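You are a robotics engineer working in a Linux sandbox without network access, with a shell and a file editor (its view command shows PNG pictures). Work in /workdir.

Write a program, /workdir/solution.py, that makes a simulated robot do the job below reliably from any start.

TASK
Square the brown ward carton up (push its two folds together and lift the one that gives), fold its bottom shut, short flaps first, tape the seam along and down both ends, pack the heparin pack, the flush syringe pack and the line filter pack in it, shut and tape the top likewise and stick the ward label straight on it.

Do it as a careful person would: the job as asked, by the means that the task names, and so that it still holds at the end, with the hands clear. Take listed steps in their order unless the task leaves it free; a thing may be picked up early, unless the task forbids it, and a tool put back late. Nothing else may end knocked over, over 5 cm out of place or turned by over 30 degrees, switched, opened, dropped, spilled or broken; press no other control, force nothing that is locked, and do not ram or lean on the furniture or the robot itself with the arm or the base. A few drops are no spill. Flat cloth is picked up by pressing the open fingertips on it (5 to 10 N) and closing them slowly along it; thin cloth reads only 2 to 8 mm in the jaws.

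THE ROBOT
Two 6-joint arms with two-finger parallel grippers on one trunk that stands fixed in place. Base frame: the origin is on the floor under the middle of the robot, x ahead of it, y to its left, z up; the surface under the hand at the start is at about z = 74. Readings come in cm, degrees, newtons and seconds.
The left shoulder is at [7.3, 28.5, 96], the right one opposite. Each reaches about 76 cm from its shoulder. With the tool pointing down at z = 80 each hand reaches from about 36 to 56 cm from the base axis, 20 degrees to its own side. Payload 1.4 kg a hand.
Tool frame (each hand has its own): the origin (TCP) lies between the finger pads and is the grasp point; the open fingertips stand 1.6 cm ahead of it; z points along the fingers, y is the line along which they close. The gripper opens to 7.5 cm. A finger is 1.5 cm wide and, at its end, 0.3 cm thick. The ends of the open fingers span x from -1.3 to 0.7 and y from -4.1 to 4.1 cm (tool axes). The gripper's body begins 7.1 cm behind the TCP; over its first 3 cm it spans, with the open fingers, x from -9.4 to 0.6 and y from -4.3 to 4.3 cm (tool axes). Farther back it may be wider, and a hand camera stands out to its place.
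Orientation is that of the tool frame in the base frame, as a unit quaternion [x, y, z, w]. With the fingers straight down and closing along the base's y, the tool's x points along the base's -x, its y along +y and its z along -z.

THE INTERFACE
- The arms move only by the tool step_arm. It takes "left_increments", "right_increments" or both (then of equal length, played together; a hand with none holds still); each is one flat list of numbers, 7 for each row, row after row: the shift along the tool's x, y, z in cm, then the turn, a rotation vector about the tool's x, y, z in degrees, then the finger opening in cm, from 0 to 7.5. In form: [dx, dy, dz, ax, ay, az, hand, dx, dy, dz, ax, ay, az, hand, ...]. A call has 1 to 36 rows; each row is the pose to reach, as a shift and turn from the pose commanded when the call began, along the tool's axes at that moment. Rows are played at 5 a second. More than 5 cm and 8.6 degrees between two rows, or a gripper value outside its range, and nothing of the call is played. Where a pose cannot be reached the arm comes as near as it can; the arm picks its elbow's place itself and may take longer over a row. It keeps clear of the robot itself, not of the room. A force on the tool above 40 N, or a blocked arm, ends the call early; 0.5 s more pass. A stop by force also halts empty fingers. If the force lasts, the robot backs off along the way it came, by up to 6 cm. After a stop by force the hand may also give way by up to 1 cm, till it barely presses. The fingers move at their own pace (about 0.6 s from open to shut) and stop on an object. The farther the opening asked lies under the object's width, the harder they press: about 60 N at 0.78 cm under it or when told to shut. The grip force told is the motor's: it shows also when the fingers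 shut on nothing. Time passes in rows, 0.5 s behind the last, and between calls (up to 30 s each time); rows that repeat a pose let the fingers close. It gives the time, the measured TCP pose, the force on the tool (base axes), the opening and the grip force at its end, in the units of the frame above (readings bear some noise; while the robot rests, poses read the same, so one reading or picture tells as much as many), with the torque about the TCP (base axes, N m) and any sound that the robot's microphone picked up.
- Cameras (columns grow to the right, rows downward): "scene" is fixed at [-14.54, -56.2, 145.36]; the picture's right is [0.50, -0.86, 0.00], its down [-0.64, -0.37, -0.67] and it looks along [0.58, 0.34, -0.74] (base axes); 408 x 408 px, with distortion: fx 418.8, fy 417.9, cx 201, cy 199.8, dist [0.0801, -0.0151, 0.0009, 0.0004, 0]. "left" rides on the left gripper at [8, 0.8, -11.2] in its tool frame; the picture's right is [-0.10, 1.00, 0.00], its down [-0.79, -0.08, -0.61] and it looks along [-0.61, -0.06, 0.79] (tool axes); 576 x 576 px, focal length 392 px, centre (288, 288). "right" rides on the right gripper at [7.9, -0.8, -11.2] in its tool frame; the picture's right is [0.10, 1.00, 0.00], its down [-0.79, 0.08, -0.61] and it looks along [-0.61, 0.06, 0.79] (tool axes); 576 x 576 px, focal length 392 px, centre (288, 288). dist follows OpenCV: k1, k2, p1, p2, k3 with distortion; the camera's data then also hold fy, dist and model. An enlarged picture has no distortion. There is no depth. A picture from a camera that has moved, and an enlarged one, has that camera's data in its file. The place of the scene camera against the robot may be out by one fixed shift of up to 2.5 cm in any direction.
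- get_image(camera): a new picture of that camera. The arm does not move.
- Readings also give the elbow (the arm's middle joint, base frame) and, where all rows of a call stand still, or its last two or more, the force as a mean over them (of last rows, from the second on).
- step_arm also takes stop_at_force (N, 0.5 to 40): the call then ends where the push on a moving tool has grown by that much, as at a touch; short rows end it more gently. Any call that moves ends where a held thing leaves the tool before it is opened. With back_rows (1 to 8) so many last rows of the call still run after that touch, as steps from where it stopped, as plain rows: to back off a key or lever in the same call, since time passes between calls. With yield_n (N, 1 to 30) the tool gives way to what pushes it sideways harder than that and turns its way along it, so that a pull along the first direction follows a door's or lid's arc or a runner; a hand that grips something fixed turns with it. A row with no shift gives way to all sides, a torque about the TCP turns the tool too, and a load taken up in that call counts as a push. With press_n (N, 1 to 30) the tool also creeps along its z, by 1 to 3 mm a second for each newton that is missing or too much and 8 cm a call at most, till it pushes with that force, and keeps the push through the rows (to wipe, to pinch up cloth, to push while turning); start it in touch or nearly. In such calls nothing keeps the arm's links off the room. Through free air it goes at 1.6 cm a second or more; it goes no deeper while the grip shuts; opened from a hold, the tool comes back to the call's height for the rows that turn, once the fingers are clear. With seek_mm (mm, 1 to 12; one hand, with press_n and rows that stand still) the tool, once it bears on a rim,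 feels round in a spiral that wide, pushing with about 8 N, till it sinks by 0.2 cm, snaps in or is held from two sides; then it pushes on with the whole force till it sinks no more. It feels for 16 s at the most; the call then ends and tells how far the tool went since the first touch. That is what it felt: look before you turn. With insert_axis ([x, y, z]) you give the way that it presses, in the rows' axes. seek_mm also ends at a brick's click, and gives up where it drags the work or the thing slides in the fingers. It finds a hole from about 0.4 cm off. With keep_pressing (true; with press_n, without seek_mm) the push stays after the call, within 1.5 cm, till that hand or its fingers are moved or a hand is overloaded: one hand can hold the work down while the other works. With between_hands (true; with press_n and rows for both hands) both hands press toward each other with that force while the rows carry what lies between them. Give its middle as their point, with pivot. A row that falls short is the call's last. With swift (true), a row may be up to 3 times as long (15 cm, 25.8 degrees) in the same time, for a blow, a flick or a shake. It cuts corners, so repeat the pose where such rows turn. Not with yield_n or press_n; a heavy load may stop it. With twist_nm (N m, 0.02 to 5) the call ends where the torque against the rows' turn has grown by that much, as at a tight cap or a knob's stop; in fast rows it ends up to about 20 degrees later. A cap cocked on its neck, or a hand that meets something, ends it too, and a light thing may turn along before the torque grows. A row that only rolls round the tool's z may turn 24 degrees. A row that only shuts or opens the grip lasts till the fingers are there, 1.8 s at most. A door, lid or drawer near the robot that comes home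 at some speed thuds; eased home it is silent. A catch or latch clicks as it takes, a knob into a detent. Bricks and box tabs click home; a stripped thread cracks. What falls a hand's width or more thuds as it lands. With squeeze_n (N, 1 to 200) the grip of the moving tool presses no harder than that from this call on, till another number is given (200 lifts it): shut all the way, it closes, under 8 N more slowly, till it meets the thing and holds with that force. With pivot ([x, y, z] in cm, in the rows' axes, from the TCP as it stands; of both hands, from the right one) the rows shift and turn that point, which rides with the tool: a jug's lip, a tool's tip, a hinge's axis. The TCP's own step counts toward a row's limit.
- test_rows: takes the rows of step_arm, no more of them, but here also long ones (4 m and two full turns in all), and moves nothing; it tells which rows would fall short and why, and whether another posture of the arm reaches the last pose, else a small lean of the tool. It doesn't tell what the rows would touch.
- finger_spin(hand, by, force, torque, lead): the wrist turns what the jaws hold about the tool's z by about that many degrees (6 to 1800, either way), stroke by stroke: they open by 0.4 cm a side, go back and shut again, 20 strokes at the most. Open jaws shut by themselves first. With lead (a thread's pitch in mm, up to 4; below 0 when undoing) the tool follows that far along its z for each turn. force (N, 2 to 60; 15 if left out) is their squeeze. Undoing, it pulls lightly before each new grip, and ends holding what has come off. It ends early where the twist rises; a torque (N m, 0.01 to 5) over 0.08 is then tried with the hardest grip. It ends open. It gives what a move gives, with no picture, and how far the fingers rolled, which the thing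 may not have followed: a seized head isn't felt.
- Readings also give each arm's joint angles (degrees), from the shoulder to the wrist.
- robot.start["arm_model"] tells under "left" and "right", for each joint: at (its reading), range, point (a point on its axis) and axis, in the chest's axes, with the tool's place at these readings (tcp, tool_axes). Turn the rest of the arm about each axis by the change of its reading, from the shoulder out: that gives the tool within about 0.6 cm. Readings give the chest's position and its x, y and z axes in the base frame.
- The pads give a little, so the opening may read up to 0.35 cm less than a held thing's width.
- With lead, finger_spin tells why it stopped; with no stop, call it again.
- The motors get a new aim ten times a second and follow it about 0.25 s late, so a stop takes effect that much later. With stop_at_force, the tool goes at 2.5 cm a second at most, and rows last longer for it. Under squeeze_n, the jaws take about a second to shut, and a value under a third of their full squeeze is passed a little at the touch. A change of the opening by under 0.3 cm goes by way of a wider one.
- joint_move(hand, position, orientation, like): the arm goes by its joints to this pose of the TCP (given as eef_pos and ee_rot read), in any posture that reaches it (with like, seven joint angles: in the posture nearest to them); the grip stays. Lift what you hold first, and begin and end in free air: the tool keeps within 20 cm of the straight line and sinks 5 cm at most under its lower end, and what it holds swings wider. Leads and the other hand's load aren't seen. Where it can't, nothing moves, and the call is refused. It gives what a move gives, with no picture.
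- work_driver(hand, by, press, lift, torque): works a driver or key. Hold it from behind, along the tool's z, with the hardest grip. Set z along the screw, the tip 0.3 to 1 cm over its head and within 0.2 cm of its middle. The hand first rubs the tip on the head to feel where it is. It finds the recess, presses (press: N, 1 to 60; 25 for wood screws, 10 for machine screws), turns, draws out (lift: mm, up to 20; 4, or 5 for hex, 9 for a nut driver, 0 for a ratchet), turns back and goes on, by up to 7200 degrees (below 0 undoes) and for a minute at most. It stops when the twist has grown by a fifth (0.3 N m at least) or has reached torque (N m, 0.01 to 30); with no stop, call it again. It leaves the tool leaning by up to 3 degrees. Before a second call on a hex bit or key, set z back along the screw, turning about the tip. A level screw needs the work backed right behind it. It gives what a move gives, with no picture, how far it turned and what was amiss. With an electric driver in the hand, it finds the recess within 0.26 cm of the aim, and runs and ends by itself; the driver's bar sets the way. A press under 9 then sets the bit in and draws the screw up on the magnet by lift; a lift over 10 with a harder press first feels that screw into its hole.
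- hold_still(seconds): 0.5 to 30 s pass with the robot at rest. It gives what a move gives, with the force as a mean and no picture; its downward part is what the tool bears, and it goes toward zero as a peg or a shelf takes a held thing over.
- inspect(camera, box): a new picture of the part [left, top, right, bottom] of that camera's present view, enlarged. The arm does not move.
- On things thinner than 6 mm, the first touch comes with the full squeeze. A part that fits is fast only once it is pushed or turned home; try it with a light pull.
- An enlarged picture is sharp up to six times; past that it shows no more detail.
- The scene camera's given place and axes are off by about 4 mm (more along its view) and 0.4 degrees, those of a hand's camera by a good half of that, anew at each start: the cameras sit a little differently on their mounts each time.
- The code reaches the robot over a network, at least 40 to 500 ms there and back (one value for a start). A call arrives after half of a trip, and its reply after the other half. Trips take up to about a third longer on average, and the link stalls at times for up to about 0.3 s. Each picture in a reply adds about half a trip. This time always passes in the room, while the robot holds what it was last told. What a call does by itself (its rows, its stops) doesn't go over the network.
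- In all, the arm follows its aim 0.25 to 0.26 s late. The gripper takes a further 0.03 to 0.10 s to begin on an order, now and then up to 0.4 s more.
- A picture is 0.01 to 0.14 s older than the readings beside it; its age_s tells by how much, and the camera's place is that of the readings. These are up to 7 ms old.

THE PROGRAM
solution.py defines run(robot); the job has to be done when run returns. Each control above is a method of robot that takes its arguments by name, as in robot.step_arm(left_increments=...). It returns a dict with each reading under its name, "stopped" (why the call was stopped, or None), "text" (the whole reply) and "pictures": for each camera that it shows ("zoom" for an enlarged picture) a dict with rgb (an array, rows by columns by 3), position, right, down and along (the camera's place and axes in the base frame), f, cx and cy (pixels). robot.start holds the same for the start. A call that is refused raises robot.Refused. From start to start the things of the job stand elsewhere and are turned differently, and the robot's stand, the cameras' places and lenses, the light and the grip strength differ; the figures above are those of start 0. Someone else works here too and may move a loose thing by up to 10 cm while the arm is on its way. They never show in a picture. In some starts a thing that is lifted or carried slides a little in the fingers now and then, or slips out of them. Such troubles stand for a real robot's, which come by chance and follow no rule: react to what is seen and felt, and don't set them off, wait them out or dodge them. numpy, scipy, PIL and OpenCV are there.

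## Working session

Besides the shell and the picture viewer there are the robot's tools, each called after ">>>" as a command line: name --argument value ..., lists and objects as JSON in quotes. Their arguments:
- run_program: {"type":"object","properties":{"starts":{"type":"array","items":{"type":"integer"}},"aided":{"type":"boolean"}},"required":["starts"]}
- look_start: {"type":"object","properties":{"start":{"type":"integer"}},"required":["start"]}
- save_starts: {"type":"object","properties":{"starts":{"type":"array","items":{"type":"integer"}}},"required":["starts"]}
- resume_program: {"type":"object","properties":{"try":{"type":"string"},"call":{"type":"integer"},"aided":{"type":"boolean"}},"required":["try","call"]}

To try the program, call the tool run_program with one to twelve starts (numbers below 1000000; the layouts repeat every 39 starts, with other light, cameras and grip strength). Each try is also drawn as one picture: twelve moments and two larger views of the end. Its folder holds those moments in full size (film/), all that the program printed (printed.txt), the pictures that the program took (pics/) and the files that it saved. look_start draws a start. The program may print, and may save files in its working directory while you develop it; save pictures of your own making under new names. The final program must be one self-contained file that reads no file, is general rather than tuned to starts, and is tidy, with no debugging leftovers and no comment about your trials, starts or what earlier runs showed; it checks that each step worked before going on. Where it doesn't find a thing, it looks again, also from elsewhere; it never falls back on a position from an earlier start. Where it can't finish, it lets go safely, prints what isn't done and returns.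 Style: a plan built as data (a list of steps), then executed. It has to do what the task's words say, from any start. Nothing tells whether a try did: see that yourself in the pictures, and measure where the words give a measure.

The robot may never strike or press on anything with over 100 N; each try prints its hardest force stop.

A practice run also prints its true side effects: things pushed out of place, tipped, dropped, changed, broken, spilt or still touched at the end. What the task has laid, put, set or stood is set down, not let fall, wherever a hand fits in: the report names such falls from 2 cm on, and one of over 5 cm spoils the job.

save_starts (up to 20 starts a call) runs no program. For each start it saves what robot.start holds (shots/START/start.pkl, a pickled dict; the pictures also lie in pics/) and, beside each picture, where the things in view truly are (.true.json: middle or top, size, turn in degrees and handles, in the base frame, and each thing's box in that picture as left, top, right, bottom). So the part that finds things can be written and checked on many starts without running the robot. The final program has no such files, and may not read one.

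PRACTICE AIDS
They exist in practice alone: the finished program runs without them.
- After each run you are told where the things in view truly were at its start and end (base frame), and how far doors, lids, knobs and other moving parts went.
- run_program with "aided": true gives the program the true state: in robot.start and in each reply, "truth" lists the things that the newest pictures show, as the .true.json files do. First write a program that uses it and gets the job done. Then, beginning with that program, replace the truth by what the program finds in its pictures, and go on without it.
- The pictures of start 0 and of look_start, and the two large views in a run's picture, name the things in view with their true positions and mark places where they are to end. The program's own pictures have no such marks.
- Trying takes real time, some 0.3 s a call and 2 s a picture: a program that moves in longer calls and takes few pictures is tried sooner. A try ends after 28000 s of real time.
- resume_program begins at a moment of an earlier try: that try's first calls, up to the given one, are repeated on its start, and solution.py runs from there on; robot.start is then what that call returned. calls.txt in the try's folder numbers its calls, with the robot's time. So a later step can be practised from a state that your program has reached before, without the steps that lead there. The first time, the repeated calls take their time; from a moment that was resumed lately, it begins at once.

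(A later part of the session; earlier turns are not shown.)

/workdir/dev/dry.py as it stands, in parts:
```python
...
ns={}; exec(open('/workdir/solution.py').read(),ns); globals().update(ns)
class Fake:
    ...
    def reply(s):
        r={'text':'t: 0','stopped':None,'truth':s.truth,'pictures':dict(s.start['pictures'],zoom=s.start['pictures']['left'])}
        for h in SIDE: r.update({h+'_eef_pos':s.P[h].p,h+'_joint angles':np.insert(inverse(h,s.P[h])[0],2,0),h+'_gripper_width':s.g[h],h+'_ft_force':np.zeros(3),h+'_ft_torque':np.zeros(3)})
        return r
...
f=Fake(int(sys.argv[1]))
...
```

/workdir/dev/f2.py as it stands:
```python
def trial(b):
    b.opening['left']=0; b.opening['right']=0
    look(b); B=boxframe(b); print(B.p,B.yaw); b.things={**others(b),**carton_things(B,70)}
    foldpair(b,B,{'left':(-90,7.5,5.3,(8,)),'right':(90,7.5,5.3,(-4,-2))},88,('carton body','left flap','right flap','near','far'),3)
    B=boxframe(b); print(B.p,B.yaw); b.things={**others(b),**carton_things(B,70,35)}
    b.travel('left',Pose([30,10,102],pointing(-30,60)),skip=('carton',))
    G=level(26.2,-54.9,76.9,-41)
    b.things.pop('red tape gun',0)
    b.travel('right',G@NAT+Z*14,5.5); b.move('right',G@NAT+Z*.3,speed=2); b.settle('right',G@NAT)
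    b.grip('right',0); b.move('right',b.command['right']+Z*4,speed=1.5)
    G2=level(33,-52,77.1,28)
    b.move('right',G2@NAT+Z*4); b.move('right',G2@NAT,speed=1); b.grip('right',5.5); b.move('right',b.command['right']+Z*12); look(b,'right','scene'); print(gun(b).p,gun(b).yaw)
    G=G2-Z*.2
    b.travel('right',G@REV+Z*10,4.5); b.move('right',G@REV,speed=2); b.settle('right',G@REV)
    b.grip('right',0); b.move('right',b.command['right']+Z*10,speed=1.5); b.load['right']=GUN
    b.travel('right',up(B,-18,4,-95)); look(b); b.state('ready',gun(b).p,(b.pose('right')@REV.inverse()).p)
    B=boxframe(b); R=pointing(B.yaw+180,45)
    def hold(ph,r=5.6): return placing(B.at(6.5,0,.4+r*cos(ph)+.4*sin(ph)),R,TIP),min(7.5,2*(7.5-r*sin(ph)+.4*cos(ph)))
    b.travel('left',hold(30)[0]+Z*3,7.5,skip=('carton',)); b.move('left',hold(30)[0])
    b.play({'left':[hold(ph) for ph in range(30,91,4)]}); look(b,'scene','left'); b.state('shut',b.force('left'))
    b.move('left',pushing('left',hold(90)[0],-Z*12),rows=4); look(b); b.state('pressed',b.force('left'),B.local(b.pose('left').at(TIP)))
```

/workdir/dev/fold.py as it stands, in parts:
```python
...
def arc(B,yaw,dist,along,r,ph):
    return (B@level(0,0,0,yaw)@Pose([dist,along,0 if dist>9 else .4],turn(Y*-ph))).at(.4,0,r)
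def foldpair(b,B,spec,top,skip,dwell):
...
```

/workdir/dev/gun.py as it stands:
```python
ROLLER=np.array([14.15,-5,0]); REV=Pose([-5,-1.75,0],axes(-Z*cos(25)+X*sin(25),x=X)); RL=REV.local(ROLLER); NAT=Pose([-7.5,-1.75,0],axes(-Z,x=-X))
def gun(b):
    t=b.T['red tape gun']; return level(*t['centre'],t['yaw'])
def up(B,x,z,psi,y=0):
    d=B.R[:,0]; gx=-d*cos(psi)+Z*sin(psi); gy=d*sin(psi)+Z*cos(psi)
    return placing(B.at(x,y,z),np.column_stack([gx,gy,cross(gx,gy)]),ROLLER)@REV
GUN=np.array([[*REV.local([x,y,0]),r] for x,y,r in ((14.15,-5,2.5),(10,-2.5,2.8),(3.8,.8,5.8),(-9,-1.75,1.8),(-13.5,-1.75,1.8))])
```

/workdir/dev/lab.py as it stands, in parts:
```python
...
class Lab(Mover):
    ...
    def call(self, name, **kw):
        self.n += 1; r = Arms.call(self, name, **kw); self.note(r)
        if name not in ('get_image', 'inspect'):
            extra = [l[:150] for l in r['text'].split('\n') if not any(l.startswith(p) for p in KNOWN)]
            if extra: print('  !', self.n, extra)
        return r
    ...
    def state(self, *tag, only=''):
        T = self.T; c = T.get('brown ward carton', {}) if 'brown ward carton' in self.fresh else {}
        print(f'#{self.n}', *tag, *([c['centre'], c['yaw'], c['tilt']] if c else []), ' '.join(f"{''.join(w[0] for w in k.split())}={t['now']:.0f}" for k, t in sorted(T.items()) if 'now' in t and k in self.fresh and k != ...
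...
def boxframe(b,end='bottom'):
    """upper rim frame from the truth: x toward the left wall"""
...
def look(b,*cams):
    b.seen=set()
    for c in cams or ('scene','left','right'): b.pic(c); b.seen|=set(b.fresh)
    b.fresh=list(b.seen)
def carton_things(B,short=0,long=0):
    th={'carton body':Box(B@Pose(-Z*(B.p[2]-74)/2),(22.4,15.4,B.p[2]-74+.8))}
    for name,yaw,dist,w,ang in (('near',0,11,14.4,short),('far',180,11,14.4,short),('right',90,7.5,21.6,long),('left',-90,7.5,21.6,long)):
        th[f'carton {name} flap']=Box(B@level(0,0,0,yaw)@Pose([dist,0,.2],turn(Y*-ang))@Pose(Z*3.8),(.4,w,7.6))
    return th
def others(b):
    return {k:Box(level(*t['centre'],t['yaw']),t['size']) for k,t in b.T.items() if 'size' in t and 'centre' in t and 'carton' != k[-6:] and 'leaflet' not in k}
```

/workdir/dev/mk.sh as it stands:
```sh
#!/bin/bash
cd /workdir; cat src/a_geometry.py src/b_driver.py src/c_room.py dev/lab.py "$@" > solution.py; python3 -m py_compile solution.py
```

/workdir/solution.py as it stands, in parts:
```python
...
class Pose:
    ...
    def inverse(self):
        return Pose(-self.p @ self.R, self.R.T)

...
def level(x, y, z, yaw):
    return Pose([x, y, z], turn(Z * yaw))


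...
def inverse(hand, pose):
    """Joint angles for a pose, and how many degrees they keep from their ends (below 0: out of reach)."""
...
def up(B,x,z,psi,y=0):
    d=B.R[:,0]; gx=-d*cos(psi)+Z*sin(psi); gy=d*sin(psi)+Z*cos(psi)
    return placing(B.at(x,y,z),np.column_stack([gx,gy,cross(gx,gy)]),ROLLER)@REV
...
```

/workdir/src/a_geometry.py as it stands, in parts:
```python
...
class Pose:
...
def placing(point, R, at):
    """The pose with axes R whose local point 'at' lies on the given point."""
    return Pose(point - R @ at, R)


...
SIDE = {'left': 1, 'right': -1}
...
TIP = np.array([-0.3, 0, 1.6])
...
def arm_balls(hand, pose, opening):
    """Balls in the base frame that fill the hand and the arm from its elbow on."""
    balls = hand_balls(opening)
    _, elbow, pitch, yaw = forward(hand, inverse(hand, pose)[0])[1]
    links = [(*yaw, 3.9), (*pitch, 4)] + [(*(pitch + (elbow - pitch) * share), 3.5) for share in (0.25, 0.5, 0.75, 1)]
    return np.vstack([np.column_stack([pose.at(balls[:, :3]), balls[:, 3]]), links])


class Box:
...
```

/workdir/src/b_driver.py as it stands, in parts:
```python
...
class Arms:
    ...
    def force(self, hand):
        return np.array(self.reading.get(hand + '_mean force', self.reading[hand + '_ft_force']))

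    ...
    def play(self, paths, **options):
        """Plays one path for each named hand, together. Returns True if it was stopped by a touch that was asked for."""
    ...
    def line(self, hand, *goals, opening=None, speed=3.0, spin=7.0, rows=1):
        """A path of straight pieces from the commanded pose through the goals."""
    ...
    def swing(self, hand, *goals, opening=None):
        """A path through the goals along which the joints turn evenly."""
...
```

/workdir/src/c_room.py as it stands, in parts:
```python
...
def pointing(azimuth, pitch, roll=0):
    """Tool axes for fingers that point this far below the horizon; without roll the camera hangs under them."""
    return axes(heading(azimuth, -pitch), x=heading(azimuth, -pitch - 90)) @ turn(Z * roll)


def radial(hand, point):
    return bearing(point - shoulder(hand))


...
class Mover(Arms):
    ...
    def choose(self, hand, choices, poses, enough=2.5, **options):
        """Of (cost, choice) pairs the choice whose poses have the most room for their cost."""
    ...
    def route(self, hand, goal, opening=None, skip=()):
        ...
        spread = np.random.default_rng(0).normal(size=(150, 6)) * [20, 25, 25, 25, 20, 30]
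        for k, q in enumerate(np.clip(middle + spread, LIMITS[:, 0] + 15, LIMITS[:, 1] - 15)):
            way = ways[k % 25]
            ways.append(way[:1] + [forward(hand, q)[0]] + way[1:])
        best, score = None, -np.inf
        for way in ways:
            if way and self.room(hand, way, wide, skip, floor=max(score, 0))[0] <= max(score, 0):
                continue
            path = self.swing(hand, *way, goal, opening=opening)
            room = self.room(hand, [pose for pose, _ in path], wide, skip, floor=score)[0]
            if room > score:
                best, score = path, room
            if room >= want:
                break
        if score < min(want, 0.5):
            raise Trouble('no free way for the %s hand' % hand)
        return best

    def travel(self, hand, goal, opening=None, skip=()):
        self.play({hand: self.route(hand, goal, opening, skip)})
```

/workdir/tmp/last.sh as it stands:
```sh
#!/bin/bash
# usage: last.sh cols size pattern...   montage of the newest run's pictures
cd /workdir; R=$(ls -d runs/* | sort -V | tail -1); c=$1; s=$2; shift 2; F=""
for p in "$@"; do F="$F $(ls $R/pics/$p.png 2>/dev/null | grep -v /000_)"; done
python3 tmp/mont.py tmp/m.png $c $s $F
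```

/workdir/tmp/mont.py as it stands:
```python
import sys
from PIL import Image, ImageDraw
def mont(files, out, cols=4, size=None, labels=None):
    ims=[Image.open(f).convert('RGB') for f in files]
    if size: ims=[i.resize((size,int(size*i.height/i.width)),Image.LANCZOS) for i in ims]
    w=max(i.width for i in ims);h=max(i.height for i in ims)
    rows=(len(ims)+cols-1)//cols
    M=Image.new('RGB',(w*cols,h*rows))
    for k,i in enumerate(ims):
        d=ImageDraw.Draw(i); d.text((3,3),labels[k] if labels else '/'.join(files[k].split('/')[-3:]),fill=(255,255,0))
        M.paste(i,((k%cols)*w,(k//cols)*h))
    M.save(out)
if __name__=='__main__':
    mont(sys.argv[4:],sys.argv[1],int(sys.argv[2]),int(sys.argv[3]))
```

```bash
cd /workdir; cat > tmp/r1.py <<'E'
exec(open('solution.py').read())
for (x,y,yaw) in ((43.5,-24.7,139),(43.5,-22,120),(43.5,-22,100),(43.5,-22,80),(38,-18,120),(38,-18,90),(38,-18,60)):
    B=level(x,y,92.2,yaw); print(x,y,yaw)
    for px,pz in ((-12.4,-5),(-12,1.5),(0,1.5),(12,1.5),(12.4,-5)):
        print('  ',px,pz,' '.join(f'{psi}:{inverse("right",up(B,px,pz,psi))[1]:4.0f}' for psi in (-130,-110,-90,-70,-50,-30,-10,10)))
E
python3 tmp/r1.py
```

```text
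43.5 -24.7 139
   -12.4 -5 -130: -91 -110: -26 -90:  30 -70:  40 -50:  40 -30:  15 -10: -10 10: -66
   -12 1.5 -130:-106 -110: -50 -90:  16 -70:  41 -50:  54 -30:  27 -10:   4 10: -51
   0 1.5 -130: -14 -110:  21 -90:  35 -70:  52 -50:  43 -30:  23 -10:   2 10: -56
   12 1.5 -130:  18 -110:  29 -90:  47 -70:  51 -50:  43 -30:  30 -10:  16 10: -41
   12.4 -5 -130:  18 -110:  30 -90:  48 -70:  39 -50:  28 -30:  18 -10:  12 10: -54
43.5 -22 120
   -12.4 -5 -130:  13 -110:  30 -90:  44 -70:  56 -50:  37 -30:  21 -10:   2 10: -42
   -12 1.5 -130:  -6 -110:  30 -90:  45 -70:  64 -50:  51 -30:  32 -10:  17 10: -27
   0 1.5 -130:  24 -110:  38 -90:  58 -70:  62 -50:  51 -30:  39 -10:  27 10: -19
   12 1.5 -130:  33 -110:  53 -90:  62 -70:  63 -50:  39 -30:  22 -10:  12 10: -13
   12.4 -5 -130:  34 -110:  48 -90:  48 -70:  49 -50:  38 -30:  22 -10:  12 10: -21
43.5 -22 100
   -12.4 -5 -130:  26 -110:  41 -90:  58 -70:  49 -50:  40 -30:  33 -10:  17 10: -26
   -12 1.5 -130:  26 -110:  41 -90:  62 -70:  65 -50:  54 -30:  39 -10:  27 10: -14
   0 1.5 -130:  36 -110:  57 -90:  63 -70:  62 -50:  39 -30:  23 -10:  13 10:  -8
   12 1.5 -130:  47 -110:  59 -90:  62 -70:  45 -50:  27 -30:  15 -10:   5 10: -20
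   12.4 -5 -130:  34 -110:  44 -90:  55 -70:  44 -50:  27 -30:  15 -10:   5 10: -21
43.5 -22 80
   -12.4 -5 -130:  34 -110:  45 -90:  47 -70:  49 -50:  36 -30:  20 -10:  10 10: -24
   -12 1.5 -130:  35 -110:  56 -90:  61 -70:  59 -50:  35 -30:  19 -10:   9 10: -17
   0 1.5 -130:  42 -110:  55 -90:  60 -70:  41 -50:  24 -30:  12 -10:   3 10: -47
   12 1.5 -130:  40 -110:  60 -90:  47 -70:  31 -50:  -5 -30: -46 -10: -92 10:-122
   12.4 -5 -130:  27 -110:  46 -90:  47 -70:  31 -50:  19 -30: -31 -10: -89 10:-116
38 -18 120
   -12.4 -5 -130:  20 -110:  31 -90:  47 -70:  46 -50:  32 -30:  19 -10:   4 10: -44
   -12 1.5 -130:  20 -110:  31 -90:  48 -70:  62 -50:  47 -30:  31 -10:  17 10: -30
   0 1.5 -130:  25 -110:  42 -90:  59 -70:  59 -50:  46 -30:  26 -10:  15 10: -22
   12 1.5 -130:  38 -110:  55 -90:  59 -70:  49 -50:  29 -30:  15 -10:   5 10: -31
   12.4 -5 -130:  35 -110:  40 -90:  45 -70:  49 -50:  28 -30:  15 -10:   5 10: -38
38 -18 90
   -12.4 -5 -130:  28 -110:  44 -90:  43 -70:  43 -50:  35 -30:  18 -10:   7 10: -39
   -12 1.5 -130:  28 -110:  48 -90:  57 -70:  58 -50:  34 -30:  18 -10:   7 10: -31
   0 1.5 -130:  40 -110:  51 -90:  57 -70:  39 -50:  23 -30:  11 -10:   2 10:-119
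   12 1.5 -130:  35 -110:  55 -90:  46 -70:  30 -50:  12 -30: -31 -10: -76 10:-107
   12.4 -5 -130:  21 -110:  40 -90:  45 -70:  29 -50:  18 -30: -16 -10: -73 10:-101
38 -18 60
   -12.4 -5 -130:  19 -110:  25 -90:  43 -70:  24 -50:  13 -30: -14 -10: -44 10: -81
   -12 1.5 -130:  34 -110:  32 -90:  37 -70:  19 -50:  -3 -30: -29 -10: -56 10: -79
   0 1.5 -130:  27 -110:  45 -90:  30 -70:   2 -50: -38 -30: -56 -10: -82 10: -89
   12 1.5 -130:  37 -110:  34 -90:  17 -70: -35 -50: -99 -30:-148 -10:-176 10:-184
   12.4 -5 -130:  23 -110:  34 -90:  26 -70: -17 -50: -80 -30:-138 -10:-176 10:-194
```

```bash
cd /workdir; python3 - <<'E'
s=open('src/c_room.py').read()
s=s.replace("""            path = self.swing(hand, *way, goal, opening=opening)
""","""            try:
                path = self.swing(hand, *way, goal, opening=opening)
            except Trouble:
                continue
""")
open('src/c_room.py','w').write(s)
E
sed -i 's/up(B,-18,4,-95)/up(B,-15,2,-80)/' dev/f2.py
dev/mk.sh dev/fold.py dev/gun.py dev/f2.py
PRE="
f.P['left']=Pose([33,-12,101],pointing(-40,45))
f.P['right']=Pose([44,-36,100],pointing(60,55,-30)); f.g={'left':0,'right':0}
f.start.update({k:v for k,v in f.reply().items() if k!='pictures'})
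ns['boxframe']=lambda b,end='bottom': level(43.5,-24.7,91.8,139)
" python3 dev/dry.py 22 v | cut -c1-150 | grep -v '^#\|red tape'; sed -n 103,110p runs/032_start22/calls.txt
```

```text
[ 43.5 -24.7  91.8] 139.0
left (8, 15, 25, 0) 12.2 reach
right (-2, -15, 35, 0) 2.8 arm
[ 43.5 -24.7  91.8] 139.0
[ 26.2 -54.9  76.9] -41.0
103 197.1 s get_image
104 197.5 s get_image
105 200.9 s step_arm
106 201.2 s get_image
107 201.6 s get_image
108 202.1 s get_image
109 204.4 s step_arm
110 209.1 s step_arm
```

>>> resume_program --try "032_start22" --call 105 --aided true

```text
start 22: the program ran to its end; ended at 283 s after 51 calls; force stops 0; side effects: wc gun is still touched; wc box right bottom is still touched; picture: runs/033_start22/film.png
truly, at the start (base frame, cm): brown ward carton middle [51.3, -27.7, 74.2], turned -133.0 degrees; heparin pack middle [60.4, -4.8, 76.1], turned -135.0 degrees; brown ward carton inside top [47.9, -24.5, 81.8], turned -133.0 degrees; flush syringe pack middle [67.6, -9.9, 75.8], turned -116.0 degrees; line filter pack middle [73.7, -28.7, 76.0], turned 63.0 degrees; ward label middle [79.2, -13.8, 81.5], turned -128.0 degrees; brown ward carton back bottom flap middle [34.4, -32.4, 75.1], turned to 0.0 degrees (shut 90.0, open 0.0); brown ward carton back wall middle [41.1, -38.7, 75.1], turned to 178.0 degrees (shut 90.0, open 0.0); brown ward carton front bottom flap middle [44.6, -21.5, 74.2], turned to 0.0 degrees (shut 90.0, open 0.0); brown ward carton left bottom flap middle [47.3, -19.2, 74.8], turned to 0.0 degrees (shut 90.0, open 0.0); red tape gun middle [26.2, -54.9, 76.9], turned -41.0 degrees; brown ward carton back top flap middle [47.7, -44.9, 75.1], turned to 0.0 degrees (shut 90.0, open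 0.0); brown ward carton left wall middle [53.7, -25.2, 74.8], turned to 2.0 degrees (shut 90.0, open 0.0); brown ward carton front top flap middle [58.0, -34.0, 74.2], turned to 0.0 degrees (shut 90.0, open 0.0); brown ward carton left top flap middle [60.1, -31.1, 74.8], turned to 0.0 degrees (shut 90.0, open 0.0)
truly, at the end (base frame, cm): brown ward carton middle [29.0, -21.4, 86.9], turned -33.0 degrees; heparin pack middle [60.4, -4.8, 76.1], turned -135.0 degrees; flush syringe pack middle [67.6, -9.9, 75.8], turned -116.0 degrees; line filter pack middle [73.7, -28.7, 76.0], turned 63.0 degrees; ward label middle [79.2, -13.8, 81.5], turned -128.0 degrees; brown ward carton right bottom flap middle [38.7, -18.0, 94.2], turned to 71.9 degrees (shut 90.0, open 0.0); red tape gun middle [57.0, -30.7, 108.1], turned -49.0 degrees; brown ward carton front bottom flap middle [27.6, -19.8, 95.8], turned to 1.1 degrees (shut 90.0, open 0.0); brown ward carton left bottom flap middle [26.1, -10.2, 90.9], turned to 69.1 degrees (shut 90.0, open 0.0); brown ward carton back wall middle [37.9, -8.9, 86.2], turned to 92.3 degrees (shut 90.0, open 0.0); brown ward carton back bottom flap middle [36.4, -7.4, 95.1], turned to 1.0 degrees (shut 90.0, open 0.0); brown ward carton right wall middle [42.7, -21.0, 89.2], turned to 87.7 degrees (shut 90.0, open 0.0); brown ward carton front top flap middle [30.5, -23.0, 78.0], turned to -0.2 degrees (shut 90.0, open 0.0); brown ward carton back top flap middle [39.2, -10.8, 77.4], turned to 7.6 degrees (shut 90.0, open 0.0)
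truly, parts that move: brown ward carton back bottom flap turns from 90 (shut) to 0 (open) degrees: 0 at the start, -1.5 to 8.2 on the way, 1 at the end; brown ward carton back wall turns from 90 (shut) to 0 (open) degrees: 178 at the start, 86.7 to 178 on the way, 92.3 at the end; brown ward carton front bottom flap turns from 90 (shut) to 0 (open) degrees: 0 at the start, -1.5 to 9.3 on the way, 1.1 at the end; brown ward carton left bottom flap turns from 90 (shut) to 0 (open) degrees: 0 at the start, -27.9 to 117.9 on the way, 69.1 at the end; brown ward carton back top flap turns from 90 (shut) to 0 (open) degrees: 0 at the start, -0.3 to 8.1 on the way, 7.6 at the end; brown ward carton left wall turns from 90 (shut) to 0 (open) degrees: 2 at the start, 2 to 93.3 on the way, 87.7 at the end; brown ward carton front top flap turns from 90 (shut) to 0 (open) degrees: 0 at the start, -10.9 to 13.8 on the way, -0.2 at the end; brown ward carton left top flap turns from 90 (shut) to 0 (open) degrees: 0 at the start, -2 to 0 on the way, -1.1 at the end
[ 43.1  -24.92  91.8 ] 137.0592233067966
left (8, 15, 25, 0) 12.2 reach
right (-2, 0, 55, 0) 3.6 arm
#8 24 [2.7 4.6 2.3] [-5.1 -6.   7.5] [38.5, -30.7, 86.9] -42.0 90 bbf=7 fbf=8 ftf=-1 lbf=70 ltf=-1 lw=90 rbf=72 rw=90
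#10 60 [ 7.3 14.2  6.4] [-14.3 -10.6  25.9] [41.1, -31.1, 86.9] -37.0 90 bbf=8 fbf=9 ftf=-6 lbf=70 ltf=-1 lw=90 rbf=73 rw=90
#12 88 [ 6.  18.6 10.5] [-16.7 -15.1  31.2] [44.0, -31.5, 86.8] -29.0 91 bbf=8 fbf=9 ftf=-11 lbf=70 ltf=-1 lw=90 rbf=73 rw=90
#16 dwelt [44.0, -31.5, 86.8] -29.0 91 bbf=8 fbf=9 ftf=-11 lbf=71 ltf=-1 lw=90 rbf=74 rw=90
#20 off [38.0, -30.7, 88.6] -23.0 97 bbf=1 fbf=2 ftf=-1 lbf=69 ltf=-1 lw=88 rbf=72
[ 41.4  -23.15  92.47] 156.52296782572083
[ 33.1 -51.4  76.9] 29.999999999999996
#42 ready [ 57.  -30.7 108.2] [ 56.85 -30.43 108.46] [37.3, -29.1, 86.9] -31.0 90 bbf=1 btf=8 fbf=1 ftf=-1 lbf=69 ltf=-1 lw=88 rbf=72 rtf=1 rw=88
#47 shut [ 0.5 -2.1  2.9] [37.3, -29.1, 86.9] -32.0 90 bbf=1 btf=8 fbf=1 lbf=90 ltf=-1 lw=88 rbf=72 rw=88
#51 pressed [-0.6  2.3  0.3] [ 8.73 -0.96 -1.44] [29.0, -21.4, 86.9] -33.0 93 bbf=1 fbf=1 lbf=69 ltf=-1 lw=88 rbf=72 rw=88
```

```bash
cd /workdir; cat > dev/f3.py <<'E'
def crease(b,B,yaw,top,dwell,h='right'):
    ch=[(abs(p-80)*.02+abs(al)*.1,(pointing(radial(h,B.p)+a,p,ro),al,a,p,ro)) for a in range(-60,61,20) for p in (60,70,80,90) for ro in range(-90,91,30) for al in (-2,0,2)]
    ps=lambda c,phs=(60,100,top):[placing(arc(B,yaw,11,c[1],6,ph),c[0],TIP) for ph in phs]
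    b.things['rim']=Box(B@level(0,0,0,yaw)@Pose([11,0,-5]),(.4,15,10.4))
    c,room,why=b.choose(h,ch,ps,opening=0,skip=('body','near','far'),enough=1.5); print(c[1:],round(room,1),why); b.things.pop('rim')
    P=ps(c,range(55,top+1,5)); b.travel(h,P[0],0)
    b.play({h:[(p,0) for p in P[:-4]]}); look(b,'scene',h); b.state(top-20,b.force(h))
    b.play({h:[(p,0) for p in P[-4:]]}); b.call('hold_still',seconds=dwell); look(b,'scene',h); b.state(top,b.force(h))
    b.play({h:[(p,0) for p in P[::-2]]+[(P[0]+Z*3,0)]}); look(b,'scene',h); b.state('off')
def trial(b):
    b.opening['left']=0; b.opening['right']=0
    look(b); B=boxframe(b); print(B.p,B.yaw); b.things={**others(b),**carton_things(B,70)}
    b.travel('left',Pose([30,10,102],pointing(-30,60)),skip=('carton',))
    crease(b,B,180,155,1); crease(b,B,0,145,5)
    look(b); B=boxframe(b); print(B.p,B.yaw)
    foldpair(b,B,{'left':(-90,7.5,5.3,(8,)),'right':(90,7.5,5.3,(-6,))},88,('carton body','left flap','right flap','near','far'),3)
    B=boxframe(b); print(B.p,B.yaw)
E
dev/mk.sh dev/fold.py dev/gun.py dev/f3.py
cat > tmp/pre.py <<'E'
f.P['left']=Pose([33,-12,101],pointing(-40,45))
f.P['right']=Pose([44,-36,100],pointing(60,55,-30)); f.g={'left':0,'right':0}
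f.start.update({k:v for k,v in f.reply().items() if k!='pictures'})
ns['boxframe']=lambda b,end='bottom': level(43.5,-24.7,91.8,139)
E
PRE="$(cat tmp/pre.py)" python3 dev/dry.py 22 v | cut -c1-150 | grep -v '^#\|red tape'
```

```text
[ 43.5 -24.7  91.8] 139.0
(0, 40, 80, -60) 1.3 carton left flap
(0, -60, 80, 0) 1.9 rim
[ 43.5 -24.7  91.8] 139.0
left (8, 15, 25, 0) 12.2 reach
right (-6, 75, 55, 0) 1.7 arm
[ 43.5 -24.7  91.8] 139.0
dry run clean 45 calls
```

>>> resume_program --try "032_start22" --call 105 --aided true

```text
start 22: the program ran to its end; ended at 267 s after 46 calls; force stops 0; side effects: wc box front bottom is still touched; wc box back bottom is still touched; picture: runs/034_start22/film.png
truly, at the start (base frame, cm): brown ward carton middle [51.3, -27.7, 74.2], turned -133.0 degrees; heparin pack middle [60.4, -4.8, 76.1], turned -135.0 degrees; brown ward carton inside top [47.9, -24.5, 81.8], turned -133.0 degrees; flush syringe pack middle [67.6, -9.9, 75.8], turned -116.0 degrees; line filter pack middle [73.7, -28.7, 76.0], turned 63.0 degrees; ward label middle [79.2, -13.8, 81.5], turned -128.0 degrees; brown ward carton back bottom flap middle [34.4, -32.4, 75.1], turned to 0.0 degrees (shut 90.0, open 0.0); brown ward carton back wall middle [41.1, -38.7, 75.1], turned to 178.0 degrees (shut 90.0, open 0.0); brown ward carton front bottom flap middle [44.6, -21.5, 74.2], turned to 0.0 degrees (shut 90.0, open 0.0); brown ward carton left bottom flap middle [47.3, -19.2, 74.8], turned to 0.0 degrees (shut 90.0, open 0.0); red tape gun middle [26.2, -54.9, 76.9], turned -41.0 degrees; brown ward carton back top flap middle [47.7, -44.9, 75.1], turned to 0.0 degrees (shut 90.0, open 0.0); brown ward carton left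 wall middle [53.7, -25.2, 74.8], turned to 2.0 degrees (shut 90.0, open 0.0); brown ward carton front top flap middle [58.0, -34.0, 74.2], turned to 0.0 degrees (shut 90.0, open 0.0); brown ward carton left top flap middle [60.1, -31.1, 74.8], turned to 0.0 degrees (shut 90.0, open 0.0)
truly, at the end (base frame, cm): brown ward carton middle [31.2, -25.0, 91.8], turned -36.0 degrees; heparin pack middle [60.4, -4.8, 76.1], turned -135.0 degrees; flush syringe pack middle [67.6, -9.9, 75.8], turned -116.0 degrees; line filter pack middle [73.7, -28.7, 76.0], turned 63.0 degrees; ward label middle [79.2, -13.8, 81.5], turned -128.0 degrees; brown ward carton back bottom flap middle [42.8, -13.9, 98.2], turned to 9.7 degrees (shut 90.0, open 0.0); brown ward carton front bottom flap middle [34.5, -25.7, 100.3], turned to 1.7 degrees (shut 90.0, open 0.0); brown ward carton left bottom flap middle [32.0, -15.2, 99.1], turned to 72.3 degrees (shut 90.0, open 0.0); brown ward carton left wall middle [27.1, -12.6, 94.6], turned to 88.4 degrees (shut 90.0, open 0.0); brown ward carton back wall middle [39.9, -12.5, 89.7], turned to 91.7 degrees (shut 90.0, open 0.0); brown ward carton front top flap middle [27.9, -24.2, 83.4], turned to 0.2 degrees (shut 90.0, open 0.0); brown ward carton right bottom flap middle [43.1, -23.3, 93.2], turned to 83.1 degrees (shut 90.0, open 0.0); brown ward carton left top flap middle [23.9, -11.7, 86.5], turned to -1.2 degrees (shut 90.0, open 0.0); red tape gun middle [26.2, -54.9, 76.9], turned -41.0 degrees
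truly, parts that move: brown ward carton back bottom flap turns from 90 (shut) to 0 (open) degrees: 0 at the start, -1.4 to 14.7 on the way, 9.7 at the end; brown ward carton back wall turns from 90 (shut) to 0 (open) degrees: 178 at the start, 90.6 to 178 on the way, 91.7 at the end; brown ward carton front bottom flap turns from 90 (shut) to 0 (open) degrees: 0 at the start, -1.5 to 7.3 on the way, 1.7 at the end; brown ward carton left bottom flap turns from 90 (shut) to 0 (open) degrees: 0 at the start, 0 to 124 on the way, 72.3 at the end; brown ward carton back top flap turns from 90 (shut) to 0 (open) degrees: 0 at the start, 0 to 2.5 on the way, 0.4 at the end; brown ward carton left wall turns from 90 (shut) to 0 (open) degrees: 2 at the start, 2 to 89.4 on the way, 88.4 at the end; brown ward carton front top flap turns from 90 (shut) to 0 (open) degrees: 0 at the start, -1.2 to 0.2 on the way, 0.2 at the end; brown ward carton left top flap turns from 90 (shut) to 0 (open) degrees: 0 at the start, -1.3 to 0 on the way, -1.2 at the end
[ 43.1  -24.92  91.8 ] 137.0592233067966
(0, 40, 80, -60) 1.4 carton left flap
#8 135 [-3.5  0.7  2.9] [37.7, -30.4, 86.9] -42.0 90 bbf=-1 btf=1 fbf=-2 lbf=69 ltf=-1 lw=87 rbf=135 rtf=1 rw=87
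#12 155 [-2.11  0.54  1.3 ] [39.6, -32.1, 86.9] -42.0 90 bbf=-1 btf=1 fbf=-1 lbf=69 lw=87 rbf=136 rtf=1 rw=87
#15 off [39.1, -31.8, 86.9] -41.0 90 bbf=-1 btf=1 fbf=-1 lbf=55 lw=87 rbf=81 rtf=1 rw=87
(0, -60, 80, 0) 1.9 rim
#19 125 [1.2 0.1 2. ] [37.5, -30.4, 86.9] -42.0 90 bbf=-1 btf=1 fbf=-1 lbf=124 ltf=-1 lw=87 rbf=81 rw=87
#23 145 [ 1.12 -0.06  0.38] [33.2, -26.5, 86.9] -45.0 90 bbf=-1 btf=1 fbf=-1 lbf=79 ltf=-1 lw=87 rbf=81 rw=87
#26 off [33.2, -26.5, 86.9] -45.0 90 bbf=-1 btf=1 fbf=-1 lbf=72 lw=87 rbf=81 rtf=1 rw=87
[ 38.85 -21.3   91.8 ] 134.36707678072972
left (8, 30, 45, 0) 9.3 reach
right (-6, -30, 25, 30) 2.2 arm
#34 24 [4.9 3.7 4.7] [-5.7 -3.2  3.9] [33.9, -26.9, 86.9] -45.0 90 bbf=10 btf=1 fbf=7 lbf=72 ltf=-1 lw=89 rbf=81 rw=89
#36 60 [ 7.9 12.4  9.8] [-13.   -8.8   8.8] [35.0, -27.2, 86.9] -44.0 90 bbf=12 btf=2 fbf=6 ftf=-1 lbf=73 ltf=-1 lw=89 rbf=81 rw=89
#38 88 [ 9.  19.6 19.5] [-13.8 -14.   13.1] [35.4, -28.0, 86.9] -45.0 90 bbf=13 btf=1 fbf=5 lbf=73 ltf=-1 lw=89 rbf=82 rw=89
#42 dwelt [35.4, -28.0, 86.9] -45.0 90 bbf=15 btf=1 fbf=5 lbf=75 ltf=-1 lw=89 rbf=83 rw=89
#46 off [31.2, -25.0, 91.8] -36.0 97 bbf=10 fbf=2 lbf=72 ltf=-1 lw=88 rbf=83 rw=88
[ 37.4  -19.23  95.32] 144.20535538056973
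```

```bash
cd /workdir; cat > dev/f4.py <<'E'
def crease2(b,B,dwells):
    paths={}; oth=np.array([[0,0,0,0.]])
    for h,yaw in (('left',0),('right',180)):
        ch=[(abs(p-70)*.01+abs(al)*.1,(pointing(radial(h,B.p)+a,p,ro),al,a,p,ro)) for a in range(-60,61,15) for p in (55,62,70,80,90) for ro in range(-105,106,15) for al in (-2,0,2)]
        ps=lambda c,phs=(60,100,140):[placing(arc(B,yaw,11,c[1],5.6,ph),c[0],TIP) for ph in phs]
        b.things['rim']=Box(B@level(0,0,0,yaw)@Pose([11,0,-5]),(.4,15,10.4))
        c,room,why=b.choose(h,ch,ps,opening=0,skip=('body','near','far'),other=oth,enough=1.2); print(c[1:],round(room,1),why); b.things.pop('rim')
        oth=np.vstack([arm_balls(h,p,0) for p in ps(c)]); paths[h]=ps(c,range(55,146,5))
    for h in paths: b.travel(h,paths[h][0],0)
    for dw in dwells:
        b.play({h:[(p,0) for p in paths[h]] for h in paths}); b.call('hold_still',seconds=dw); look(b,'left','right'); b.state(dw,b.force('left'),b.force('right'))
        b.play({h:[(p,0) for p in paths[h][::-2]] for h in paths}); look(b,'left','right'); b.state('off')
        if b.T['left bottom flap'].get('now',0)>87 and b.T['right bottom flap'].get('now',0)>87: break
    b.play({h:b.line(h,b.command[h]+Z*5) for h in paths})
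def trial(b):
    b.opening['left']=0; b.opening['right']=0
    look(b); B=boxframe(b); b.things={**others(b),**carton_things(B,70)}
    crease2(b,B,(5,10,30))
    look(b); B=boxframe(b); print(B.p,B.yaw)
    foldpair(b,B,{'left':(-90,7.5,5.3,(6,)),'right':(90,7.5,5.3,(-6,))},88,('carton body','left flap','right flap','near','far'),30)
    B=boxframe(b); print(B.p,B.yaw)
E
dev/mk.sh dev/fold.py dev/gun.py dev/f4.py
PRE="$(cat tmp/pre.py)
f.truth.append({'name':'right bottom flap','now':0})" python3 dev/dry.py 22 v | cut -c1-150 | grep -v '^#\|red tape'
```

```text
(0, -15, 55, 30) 0.5 rim
(2, 60, 70, -30) 0.4 arm
[ 43.5 -24.7  91.8] 139.0
left (6, 15, 25, 0) 12.2 reach
right (-6, -15, 35, 30) 1.9 arm
[ 43.5 -24.7  91.8] 139.0
call 27: l reach -3.0 46 calls
```

>>> resume_program --try "032_start22" --call 105 --aided true

```text
start 22: the program ran to its end; ended at 291 s after 27 calls; force stops 0; side effects: none; picture: runs/035_start22/film.png
truly, at the start (base frame, cm): brown ward carton middle [51.3, -27.7, 74.2], turned -133.0 degrees; heparin pack middle [60.4, -4.8, 76.1], turned -135.0 degrees; brown ward carton inside top [47.9, -24.5, 81.8], turned -133.0 degrees; flush syringe pack middle [67.6, -9.9, 75.8], turned -116.0 degrees; line filter pack middle [73.7, -28.7, 76.0], turned 63.0 degrees; ward label middle [79.2, -13.8, 81.5], turned -128.0 degrees; brown ward carton back bottom flap middle [34.4, -32.4, 75.1], turned to 0.0 degrees (shut 90.0, open 0.0); brown ward carton back wall middle [41.1, -38.7, 75.1], turned to 178.0 degrees (shut 90.0, open 0.0); brown ward carton front bottom flap middle [44.6, -21.5, 74.2], turned to 0.0 degrees (shut 90.0, open 0.0); brown ward carton left bottom flap middle [47.3, -19.2, 74.8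], turned to 0.0 degrees (shut 90.0, open 0.0); red tape gun middle [26.2, -54.9, 76.9], turned -41.0 degrees; brown ward carton back top flap middle [47.7, -44.9, 75.1], turned to 0.0 degrees (shut 90.0, open 0.0); brown ward carton left wall middle [53.7, -25.2, 74.8], turned to 2.0 degrees (shut 90.0, open 0.0); brown ward carton front top flap middle [58.0, -34.0, 74.2], turned to 0.0 degrees (shut 90.0, open 0.0); brown ward carton left top flap middle [60.1, -31.1, 74.8], turned to 0.0 degrees (shut 90.0, open 0.0)
truly, at the end (base frame, cm): brown ward carton middle [38.0, -30.3, 86.9], turned -42.0 degrees; heparin pack middle [60.4, -4.8, 76.1], turned -135.0 degrees; brown ward carton inside top [43.1, -24.6, 91.6], turned -42.0 degrees; flush syringe pack middle [67.6, -9.9, 75.8], turned -116.0 degrees; line filter pack middle [73.7, -28.7, 76.0], turned 63.0 degrees; ward label middle [79.2, -13.8, 81.5], turned -128.0 degrees; brown ward carton left bottom flap middle [37.7, -19.9, 92.6], turned to 78.4 degrees (shut 90.0, open 0.0); brown ward carton right bottom flap middle [48.9, -29.6, 92.1], turned to 86.0 degrees (shut 90.0, open 0.0); brown ward carton back bottom flap middle [48.8, -19.2, 96.0], turned to -1.3 degrees (shut 90.0, open 0.0); brown ward carton front bottom flap middle [37.9, -30.3, 96.0], turned to -1.3 degrees (shut 90.0, open 0.0); brown ward carton left wall middle [35.1, -17.3, 86.9], turned to 87.4 degrees (shut 90.0, open 0.0); brown ward carton right wall middle [51.7, -32.3, 86.9], turned to 87.4 degrees (shut 90.0, open 0.0); brown ward carton back wall middle [48.7, -19.3, 86.9], turned to 92.6 degrees (shut 90.0, open 0.0); brown ward carton left top flap middle [35.0, -17.2, 78.2], turned to -1.2 degrees (shut 90.0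, open 0.0); brown ward carton right top flap middle [51.6, -32.3, 78.2], turned to 0.6 degrees (shut 90.0, open 0.0); brown ward carton back top flap middle [48.7, -19.4, 77.8], turned to 1.4 degrees (shut 90.0, open 0.0)
truly, parts that move: brown ward carton back bottom flap turns from 90 (shut) to 0 (open) degrees: 0 at the start, -1.4 to 0 on the way, -1.3 at the end; brown ward carton back wall turns from 90 (shut) to 0 (open) degrees: 178 at the start, 92.6 to 178 on the way, 92.6 at the end; brown ward carton front bottom flap turns from 90 (shut) to 0 (open) degrees: 0 at the start, -1.5 to 0 on the way, -1.3 at the end; brown ward carton left bottom flap turns from 90 (shut) to 0 (open) degrees: 0 at the start, 0 to 130.9 on the way, 78.4 at the end; brown ward carton back top flap turns from 90 (shut) to 0 (open) degrees: 0 at the start, 0 to 1.5 on the way, 1.4 at the end; brown ward carton left wall turns from 90 (shut) to 0 (open) degrees: 2 at the start, 2 to 87.4 on the way, 87.4 at the end; brown ward carton front top flap turns from 90 (shut) to 0 (open) degrees: 0 at the start, -0.1 to 0 on the way, -0.1 at the end; brown ward carton left top flap turns from 90 (shut) to 0 (open) degrees: 0 at the start, -1.3 to 0 on the way, -1.2 at the end
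(0, -15, 55, 30) 0.5 rim
(2, 60, 70, -30) 0.3 arm
#9 5 [ 2.76 -3.19  3.54] [-2.7   1.6   1.31] [37.7, -30.3, 86.9] -42.0 90 bbf=-1 btf=1 fbf=-1 lbf=131 ltf=-1 lw=87 rbf=141 rtf=1 rw=87
#12 off [37.8, -30.3, 86.9] -42.0 90 bbf=-1 btf=1 fbf=-1 lbf=78 ltf=-1 lw=87 rbf=85 rtf=1 rw=87
#16 10 [ 2.98 -2.92  3.2 ] [-2.3   1.4   1.28] [37.8, -30.3, 86.9] -42.0 90 bbf=-1 btf=1 fbf=-1 lbf=131 ltf=-1 lw=87 rbf=141 rtf=1 rw=87
#19 off [37.9, -30.3, 86.9] -42.0 90 bbf=-1 btf=1 fbf=-1 lbf=78 ltf=-1 lw=87 rbf=86 rtf=1 rw=87
#23 30 [ 2.38 -2.69  2.96] [-1.92  1.32  1.36] [37.9, -30.2, 86.9] -42.0 90 bbf=-1 btf=1 fbf=-1 lbf=131 ltf=-1 lw=87 rbf=142 rtf=1 rw=87
#26 off [38.0, -30.3, 86.9] -42.0 90 bbf=-1 btf=1 fbf=-1 lbf=78 ltf=-1 lw=87 rbf=86 rtf=1 rw=87
  ! 27 ["left hand out of reach, approached as far as the arm can: row 1 (row 1: the arm can't take that pose from this posture; short by 1.2 cm and 0.0 degree"]
TROUBLE 27 left hand out of reach, approached as far as the arm can: row 1 (row 1: the arm can't take that pose from this posture; short by 1.2 cm and 0.0 degrees)
```

```bash
cd /workdir; python3 - <<'E'
s=open('dev/f4.py').read()
s=s[:s.index('def trial')]
s=s.replace("def crease2(b,B,dwells):","def crease2(b,B,tops):").replace("paths[h]=ps(c,range(55,146,5))","paths[h]=ps(c,np.linspace(55,tops[h],18))")
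s=s[:s.index("    for dw in dwells")]+"""    b.play({h:[(p,0) for p in paths[h]+paths[h][-1:]*3] for h in paths}); look(b,'left','right'); b.state('crease',b.force('left'),b.force('right'))
    b.play({h:[(p,0) for p in paths[h][::-2]+[paths[h][0]@Pose(-Z*2)]] for h in paths})
"""
open('dev/fold2.py','w').write(s)
E
cat > dev/f5.py <<'E'
def longs(b,B,top):
    paths={}; oth=np.array([[0,0,0,0.]])
    for h,yaw,al in (('left',-90,5),('right',90,-5)):
        n=-(B@level(0,0,0,yaw)).R[:,0]; ch=[]
        for a in range(-60,76,15):
          for p in range(25,76,10):
            for ro in range(-90,91,30):
                R=pointing(radial(h,B.p)+a,p,ro); ch.append((abs(R[:,2]@n-.45)*2+abs(ro)*.004,(R,a,p,ro)))
        ps=lambda c,phs=(-20,45,top):[placing(arc(B,yaw,7.5,al,5.3,ph),c[0],TIP) for ph in phs]
        c,room,why=b.choose(h,ch,ps,opening=0,skip=('carton',),other=oth,enough=1.5)
        oth=np.vstack([arm_balls(h,p,0) for p in ps(c)[2:]]); paths[h]=ps(c,np.arange(-24,top+1,4))
    for h in paths: b.travel(h,paths[h][0],0)
    for i,j in ((0,14),(14,17),(17,40)):
        b.play({h:[(p,0) for p in paths[h][i:j]+[paths[h][:j][-1]]*2] for h in paths}); look(b,'scene','left'); b.state(j*4-28,b.force('left'),b.force('right'))
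        if j==17 and b.T['back bottom flap'].get('now',0)<20 and b.T['front bottom flap'].get('now',0)<20: break
    b.play({h:[(p,0) for p in paths[h][:j][::-3]] for h in paths}); look(b); b.state('off')
    return j>17
def trial(b):
    b.opening['left']=0; b.opening['right']=0
    b.play({h:b.line(h,b.command[h]@Pose(-Z*3)) for h in SIDE})
    for top in (0,150,156,163):
        look(b); B=boxframe(b); b.things={**others(b),**carton_things(B,70)}
        if top: crease2(b,B,{'left':top,'right':140})
        if longs(b,B,88): break
E
dev/mk.sh dev/fold.py dev/fold2.py dev/gun.py dev/f5.py
PRE="$(cat tmp/pre.py)
f.truth.append({'name':'right bottom flap','now':0})" python3 dev/dry.py 22 v | cut -c1-150 | grep -v '^#\|red tape'; tail -5 runs/035_start22/calls.txt
```

```text
(0, -15, 55, 30) 0.5 rim
(2, 60, 70, -30) 0.4 arm
(0, -15, 55, 30) 0.5 rim
(2, 60, 70, -30) 0.4 arm
(0, -15, 55, 30) 0.5 rim
(2, 60, 70, -30) 0.4 arm
dry run clean 79 calls
128 285.8 s get_image
129 288.9 s step_arm
130 289.2 s get_image
131 289.6 s get_image
132 290.7 s step_arm
```

>>> resume_program --try "035_start22" --call 129 --aided true

```text
start 22: the program ran to its end; ended at 442 s after 79 calls; force stops 0; side effects: none; picture: runs/036_start22/film.png
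truly, at the start (base frame, cm): brown ward carton middle [51.3, -27.7, 74.2], turned -133.0 degrees; heparin pack middle [60.4, -4.8, 76.1], turned -135.0 degrees; brown ward carton inside top [47.9, -24.5, 81.8], turned -133.0 degrees; flush syringe pack middle [67.6, -9.9, 75.8], turned -116.0 degrees; line filter pack middle [73.7, -28.7, 76.0], turned 63.0 degrees; ward label middle [79.2, -13.8, 81.5], turned -128.0 degrees; brown ward carton back bottom flap middle [34.4, -32.4, 75.1], turned to 0.0 degrees (shut 90.0, open 0.0); brown ward carton back wall middle [41.1, -38.7, 75.1], turned to 178.0 degrees (shut 90.0, open 0.0); brown ward carton front bottom flap middle [44.6, -21.5, 74.2], turned to 0.0 degrees (shut 90.0, open 0.0); brown ward carton left bottom flap middle [47.3, -19.2, 74.8], turned to 0.0 degrees (shut 90.0, open 0.0); red tape gun middle [26.2, -54.9, 76.9], turned -41.0 degrees; brown ward carton back top flap middle [47.7, -44.9, 75.1], turned to 0.0 degrees (shut 90.0, open 0.0); brown ward carton left wall middle [53.7, -25.2, 74.8], turned to 2.0 degrees (shut 90.0, open 0.0); brown ward carton front top flap middle [58.0, -34.0, 74.2], turned to 0.0 degrees (shut 90.0, open 0.0); brown ward carton left top flap middle [60.1, -31.1, 74.8], turned to 0.0 degrees (shut 90.0, open 0.0)
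truly, at the end (base frame, cm): brown ward carton middle [38.4, -30.5, 86.9], turned -43.0 degrees; heparin pack middle [60.4, -4.8, 76.1], turned -135.0 degrees; flush syringe pack middle [67.6, -9.9, 75.8], turned -116.0 degrees; line filter pack middle [73.7, -28.7, 76.0], turned 63.0 degrees; ward label middle [79.2, -13.8, 81.5], turned -128.0 degrees; brown ward carton front bottom flap middle [38.5, -30.4, 96.0], turned to 1.4 degrees (shut 90.0, open 0.0); brown ward carton back bottom flap middle [49.0, -20.0, 96.0], turned to 6.6 degrees (shut 90.0, open 0.0); brown ward carton left bottom flap middle [38.3, -20.1, 92.6], turned to 78.6 degrees (shut 90.0, open 0.0); brown ward carton back wall middle [49.3, -19.7, 86.9], turned to 92.4 degrees (shut 90.0, open 0.0); brown ward carton left wall middle [35.7, -17.4, 86.9], turned to 87.6 degrees (shut 90.0, open 0.0); brown ward carton right bottom flap middle [49.3, -30.0, 92.0], turned to 86.6 degrees (shut 90.0, open 0.0); brown ward carton front top flap middle [38.4, -30.5, 77.8], turned to -0.0 degrees (shut 90.0, open 0.0); brown ward carton back top flap middle [49.3, -19.7, 77.8], turned to 0.6 degrees (shut 90.0, open 0.0); brown ward carton left top flap middle [35.6, -17.4, 78.2], turned to -1.2 degrees (shut 90.0, open 0.0); red tape gun middle [26.2, -54.9, 76.9], turned -41.0 degrees; label feeder middle [81.2, -15.4, 77.7], turned -128.0 degrees
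truly, parts that move: brown ward carton back bottom flap turns from 90 (shut) to 0 (open) degrees: 0 at the start, -1.4 to 18.1 on the way, 6.6 at the end; brown ward carton back wall turns from 90 (shut) to 0 (open) degrees: 178 at the start, 91.1 to 178 on the way, 92.4 at the end; brown ward carton front bottom flap turns from 90 (shut) to 0 (open) degrees: 0 at the start, -1.5 to 11.6 on the way, 1.4 at the end; brown ward carton left bottom flap turns from 90 (shut) to 0 (open) degrees: 0 at the start, 0 to 130.9 on the way, 78.6 at the end; brown ward carton back top flap turns from 90 (shut) to 0 (open) degrees: 0 at the start, 0 to 1.6 on the way, 0.6 at the end; brown ward carton left wall turns from 90 (shut) to 0 (open) degrees: 2 at the start, 2 to 88.9 on the way, 87.6 at the end; brown ward carton front top flap turns from 90 (shut) to 0 (open) degrees: 0 at the start, -0.1 to 1.2 on the way, -0 at the end; brown ward carton left top flap turns from 90 (shut) to 0 (open) degrees: 0 at the start, -1.3 to 0 on the way, -1.2 at the end
#9 28 [1.26 6.02 2.25] [-3.69 -4.    2.25] [38.4, -30.3, 86.9] -43.0 90 bbf=12 btf=1 fbf=7 lbf=79 ltf=-1 lw=89 rbf=86 rw=89
#12 40 [3.16 7.77 4.35] [-4.88 -6.26  4.54] [38.6, -30.4, 86.9] -45.0 90 bbf=15 btf=1 fbf=9 lbf=79 ltf=-1 lw=89 rbf=86 rw=89
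#16 off [38.1, -30.4, 86.9] -43.0 90 bbf=3 btf=1 fbf=1 lbf=78 ltf=-1 lw=88 rbf=86 rw=88
(0, -15, 55, 30) 0.4 reach
(0, 60, 55, 30) 0.2 carton right flap
#24 crease [ 3.18 -3.27  6.08] [-4.63  3.44 14.05] [38.1, -30.4, 86.9] -43.0 90 bbf=3 fbf=3 lbf=130 ltf=-1 lw=87 rbf=126 rw=87
#30 28 [3.13 4.26 2.29] [-3.94 -3.97  2.38] [38.3, -30.4, 86.9] -44.0 90 bbf=12 btf=1 fbf=8 lbf=86 ltf=-1 lw=88 rbf=87 rw=88
#33 40 [3.02 7.5  3.3 ] [-5.46 -5.96  4.84] [38.5, -30.4, 86.9] -45.0 90 bbf=16 fbf=12 lbf=86 ltf=-1 lw=88 rbf=87 rw=88
#37 off [37.7, -30.5, 86.9] -45.0 90 bbf=4 fbf=1 lbf=80 ltf=-1 lw=88 rbf=86 rw=88
(0, 30, 55, -45) 0.3 rim
(2, 60, 70, -45) 1.1 reach
#45 crease [ 2.99 -1.97  8.78] [-2.01  1.24  1.46] [39.9, -30.2, 86.9] -40.0 90 bbf=2 fbf=1 ftf=1 lbf=126 ltf=-1 lw=87 rbf=136 rw=87
#51 28 [2.66 4.87 1.65] [-3.88 -4.03  3.1 ] [39.5, -30.9, 86.9] -39.0 90 bbf=13 btf=1 fbf=8 ftf=1 lbf=83 ltf=-1 lw=88 rbf=86 rw=88
#54 40 [3.87 6.5  3.47] [-5.13 -5.46  4.87] [39.6, -30.9, 86.9] -40.0 90 bbf=17 btf=1 fbf=11 ftf=1 lbf=83 ltf=-1 lw=88 rbf=86 rw=88
#58 off [38.8, -30.8, 86.9] -40.0 90 bbf=6 btf=1 fbf=1 ftf=1 lbf=79 ltf=-1 lw=88 rbf=86 rw=88
(0, -15, 55, 45) 0.1 rim
(2, 60, 70, -45) 0.9 arm
#66 crease [ 3.88 -2.95  6.3 ] [-2.8   1.51  1.52] [38.6, -30.5, 87.2] -40.0 90 bbf=6 btf=1 fbf=1 ftf=1 lbf=127 ltf=-1 lw=87 rbf=144 rw=87
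#72 28 [1.72 4.9  1.79] [-3.99 -3.98  1.85] [39.1, -30.4, 86.9] -41.0 90 bbf=15 btf=1 fbf=6 lbf=84 ltf=-1 lw=88 rbf=87 rw=88
#75 40 [3.47 7.47 3.89] [-5.63 -6.11  5.4 ] [39.5, -30.5, 86.9] -42.0 90 bbf=18 btf=1 fbf=8 lbf=84 ltf=-1 lw=88 rbf=87 rw=88
#79 off [38.4, -30.5, 86.9] -43.0 90 bbf=7 btf=1 fbf=1 lbf=79 ltf=-1 lw=88 rbf=87 rw=88
```

```bash
cd /workdir; ls runs/036_start22/pics/*.png | sed 's/.*\///' | tr '\n' ' ' | cut -c1-700; tmp/last.sh 4 420 '13[6-9]_*' '14[01]_*' '15[89]_*' '16[0-2]_*'
```

```text
166_scene.png 167_left.png 168_right.png 172_scene.png 173_left.png 175_scene.png 176_left.png 178_scene.png 179_left.png 180_right.png 181_scene.png 182_left.png 183_right.png 188_left.png 189_right.png 194_scene.png 195_left.png 197_scene.png 198_left.png 200_scene.png 201_left.png 202_right.png 203_scene.png 204_left.png 205_right.png 210_left.png 211_right.png 216_scene.png 217_left.png 219_scene.png 220_left.png 222_scene.png 223_left.png 224_right.png 225_scene.png 226_left.png 227_right.png 231_left.png 232_right.png 238_scene.png 239_left.png 241_scene.png 242_left.png 244_scene.png 245_left.png 246_right.png Traceback (most recent call last):
  File "/workdir/tmp/mont.py", line 14, in <module>
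    mont(sys.argv[4:],sys.argv[1],int(sys.argv[2]),int(sys.argv[3]))
    ~~~~^^^^^^^^^^^^^^^^^^^^^^^^^^^^^^^^^^^^^^^^^^^^^^^^^^^^^^^^^^^^
  File "/workdir/tmp/mont.py", line 6, in mont
    w=max(i.width for i in ims);h=max(i.height for i in ims)
ValueError: max() iterable argument is empty
```

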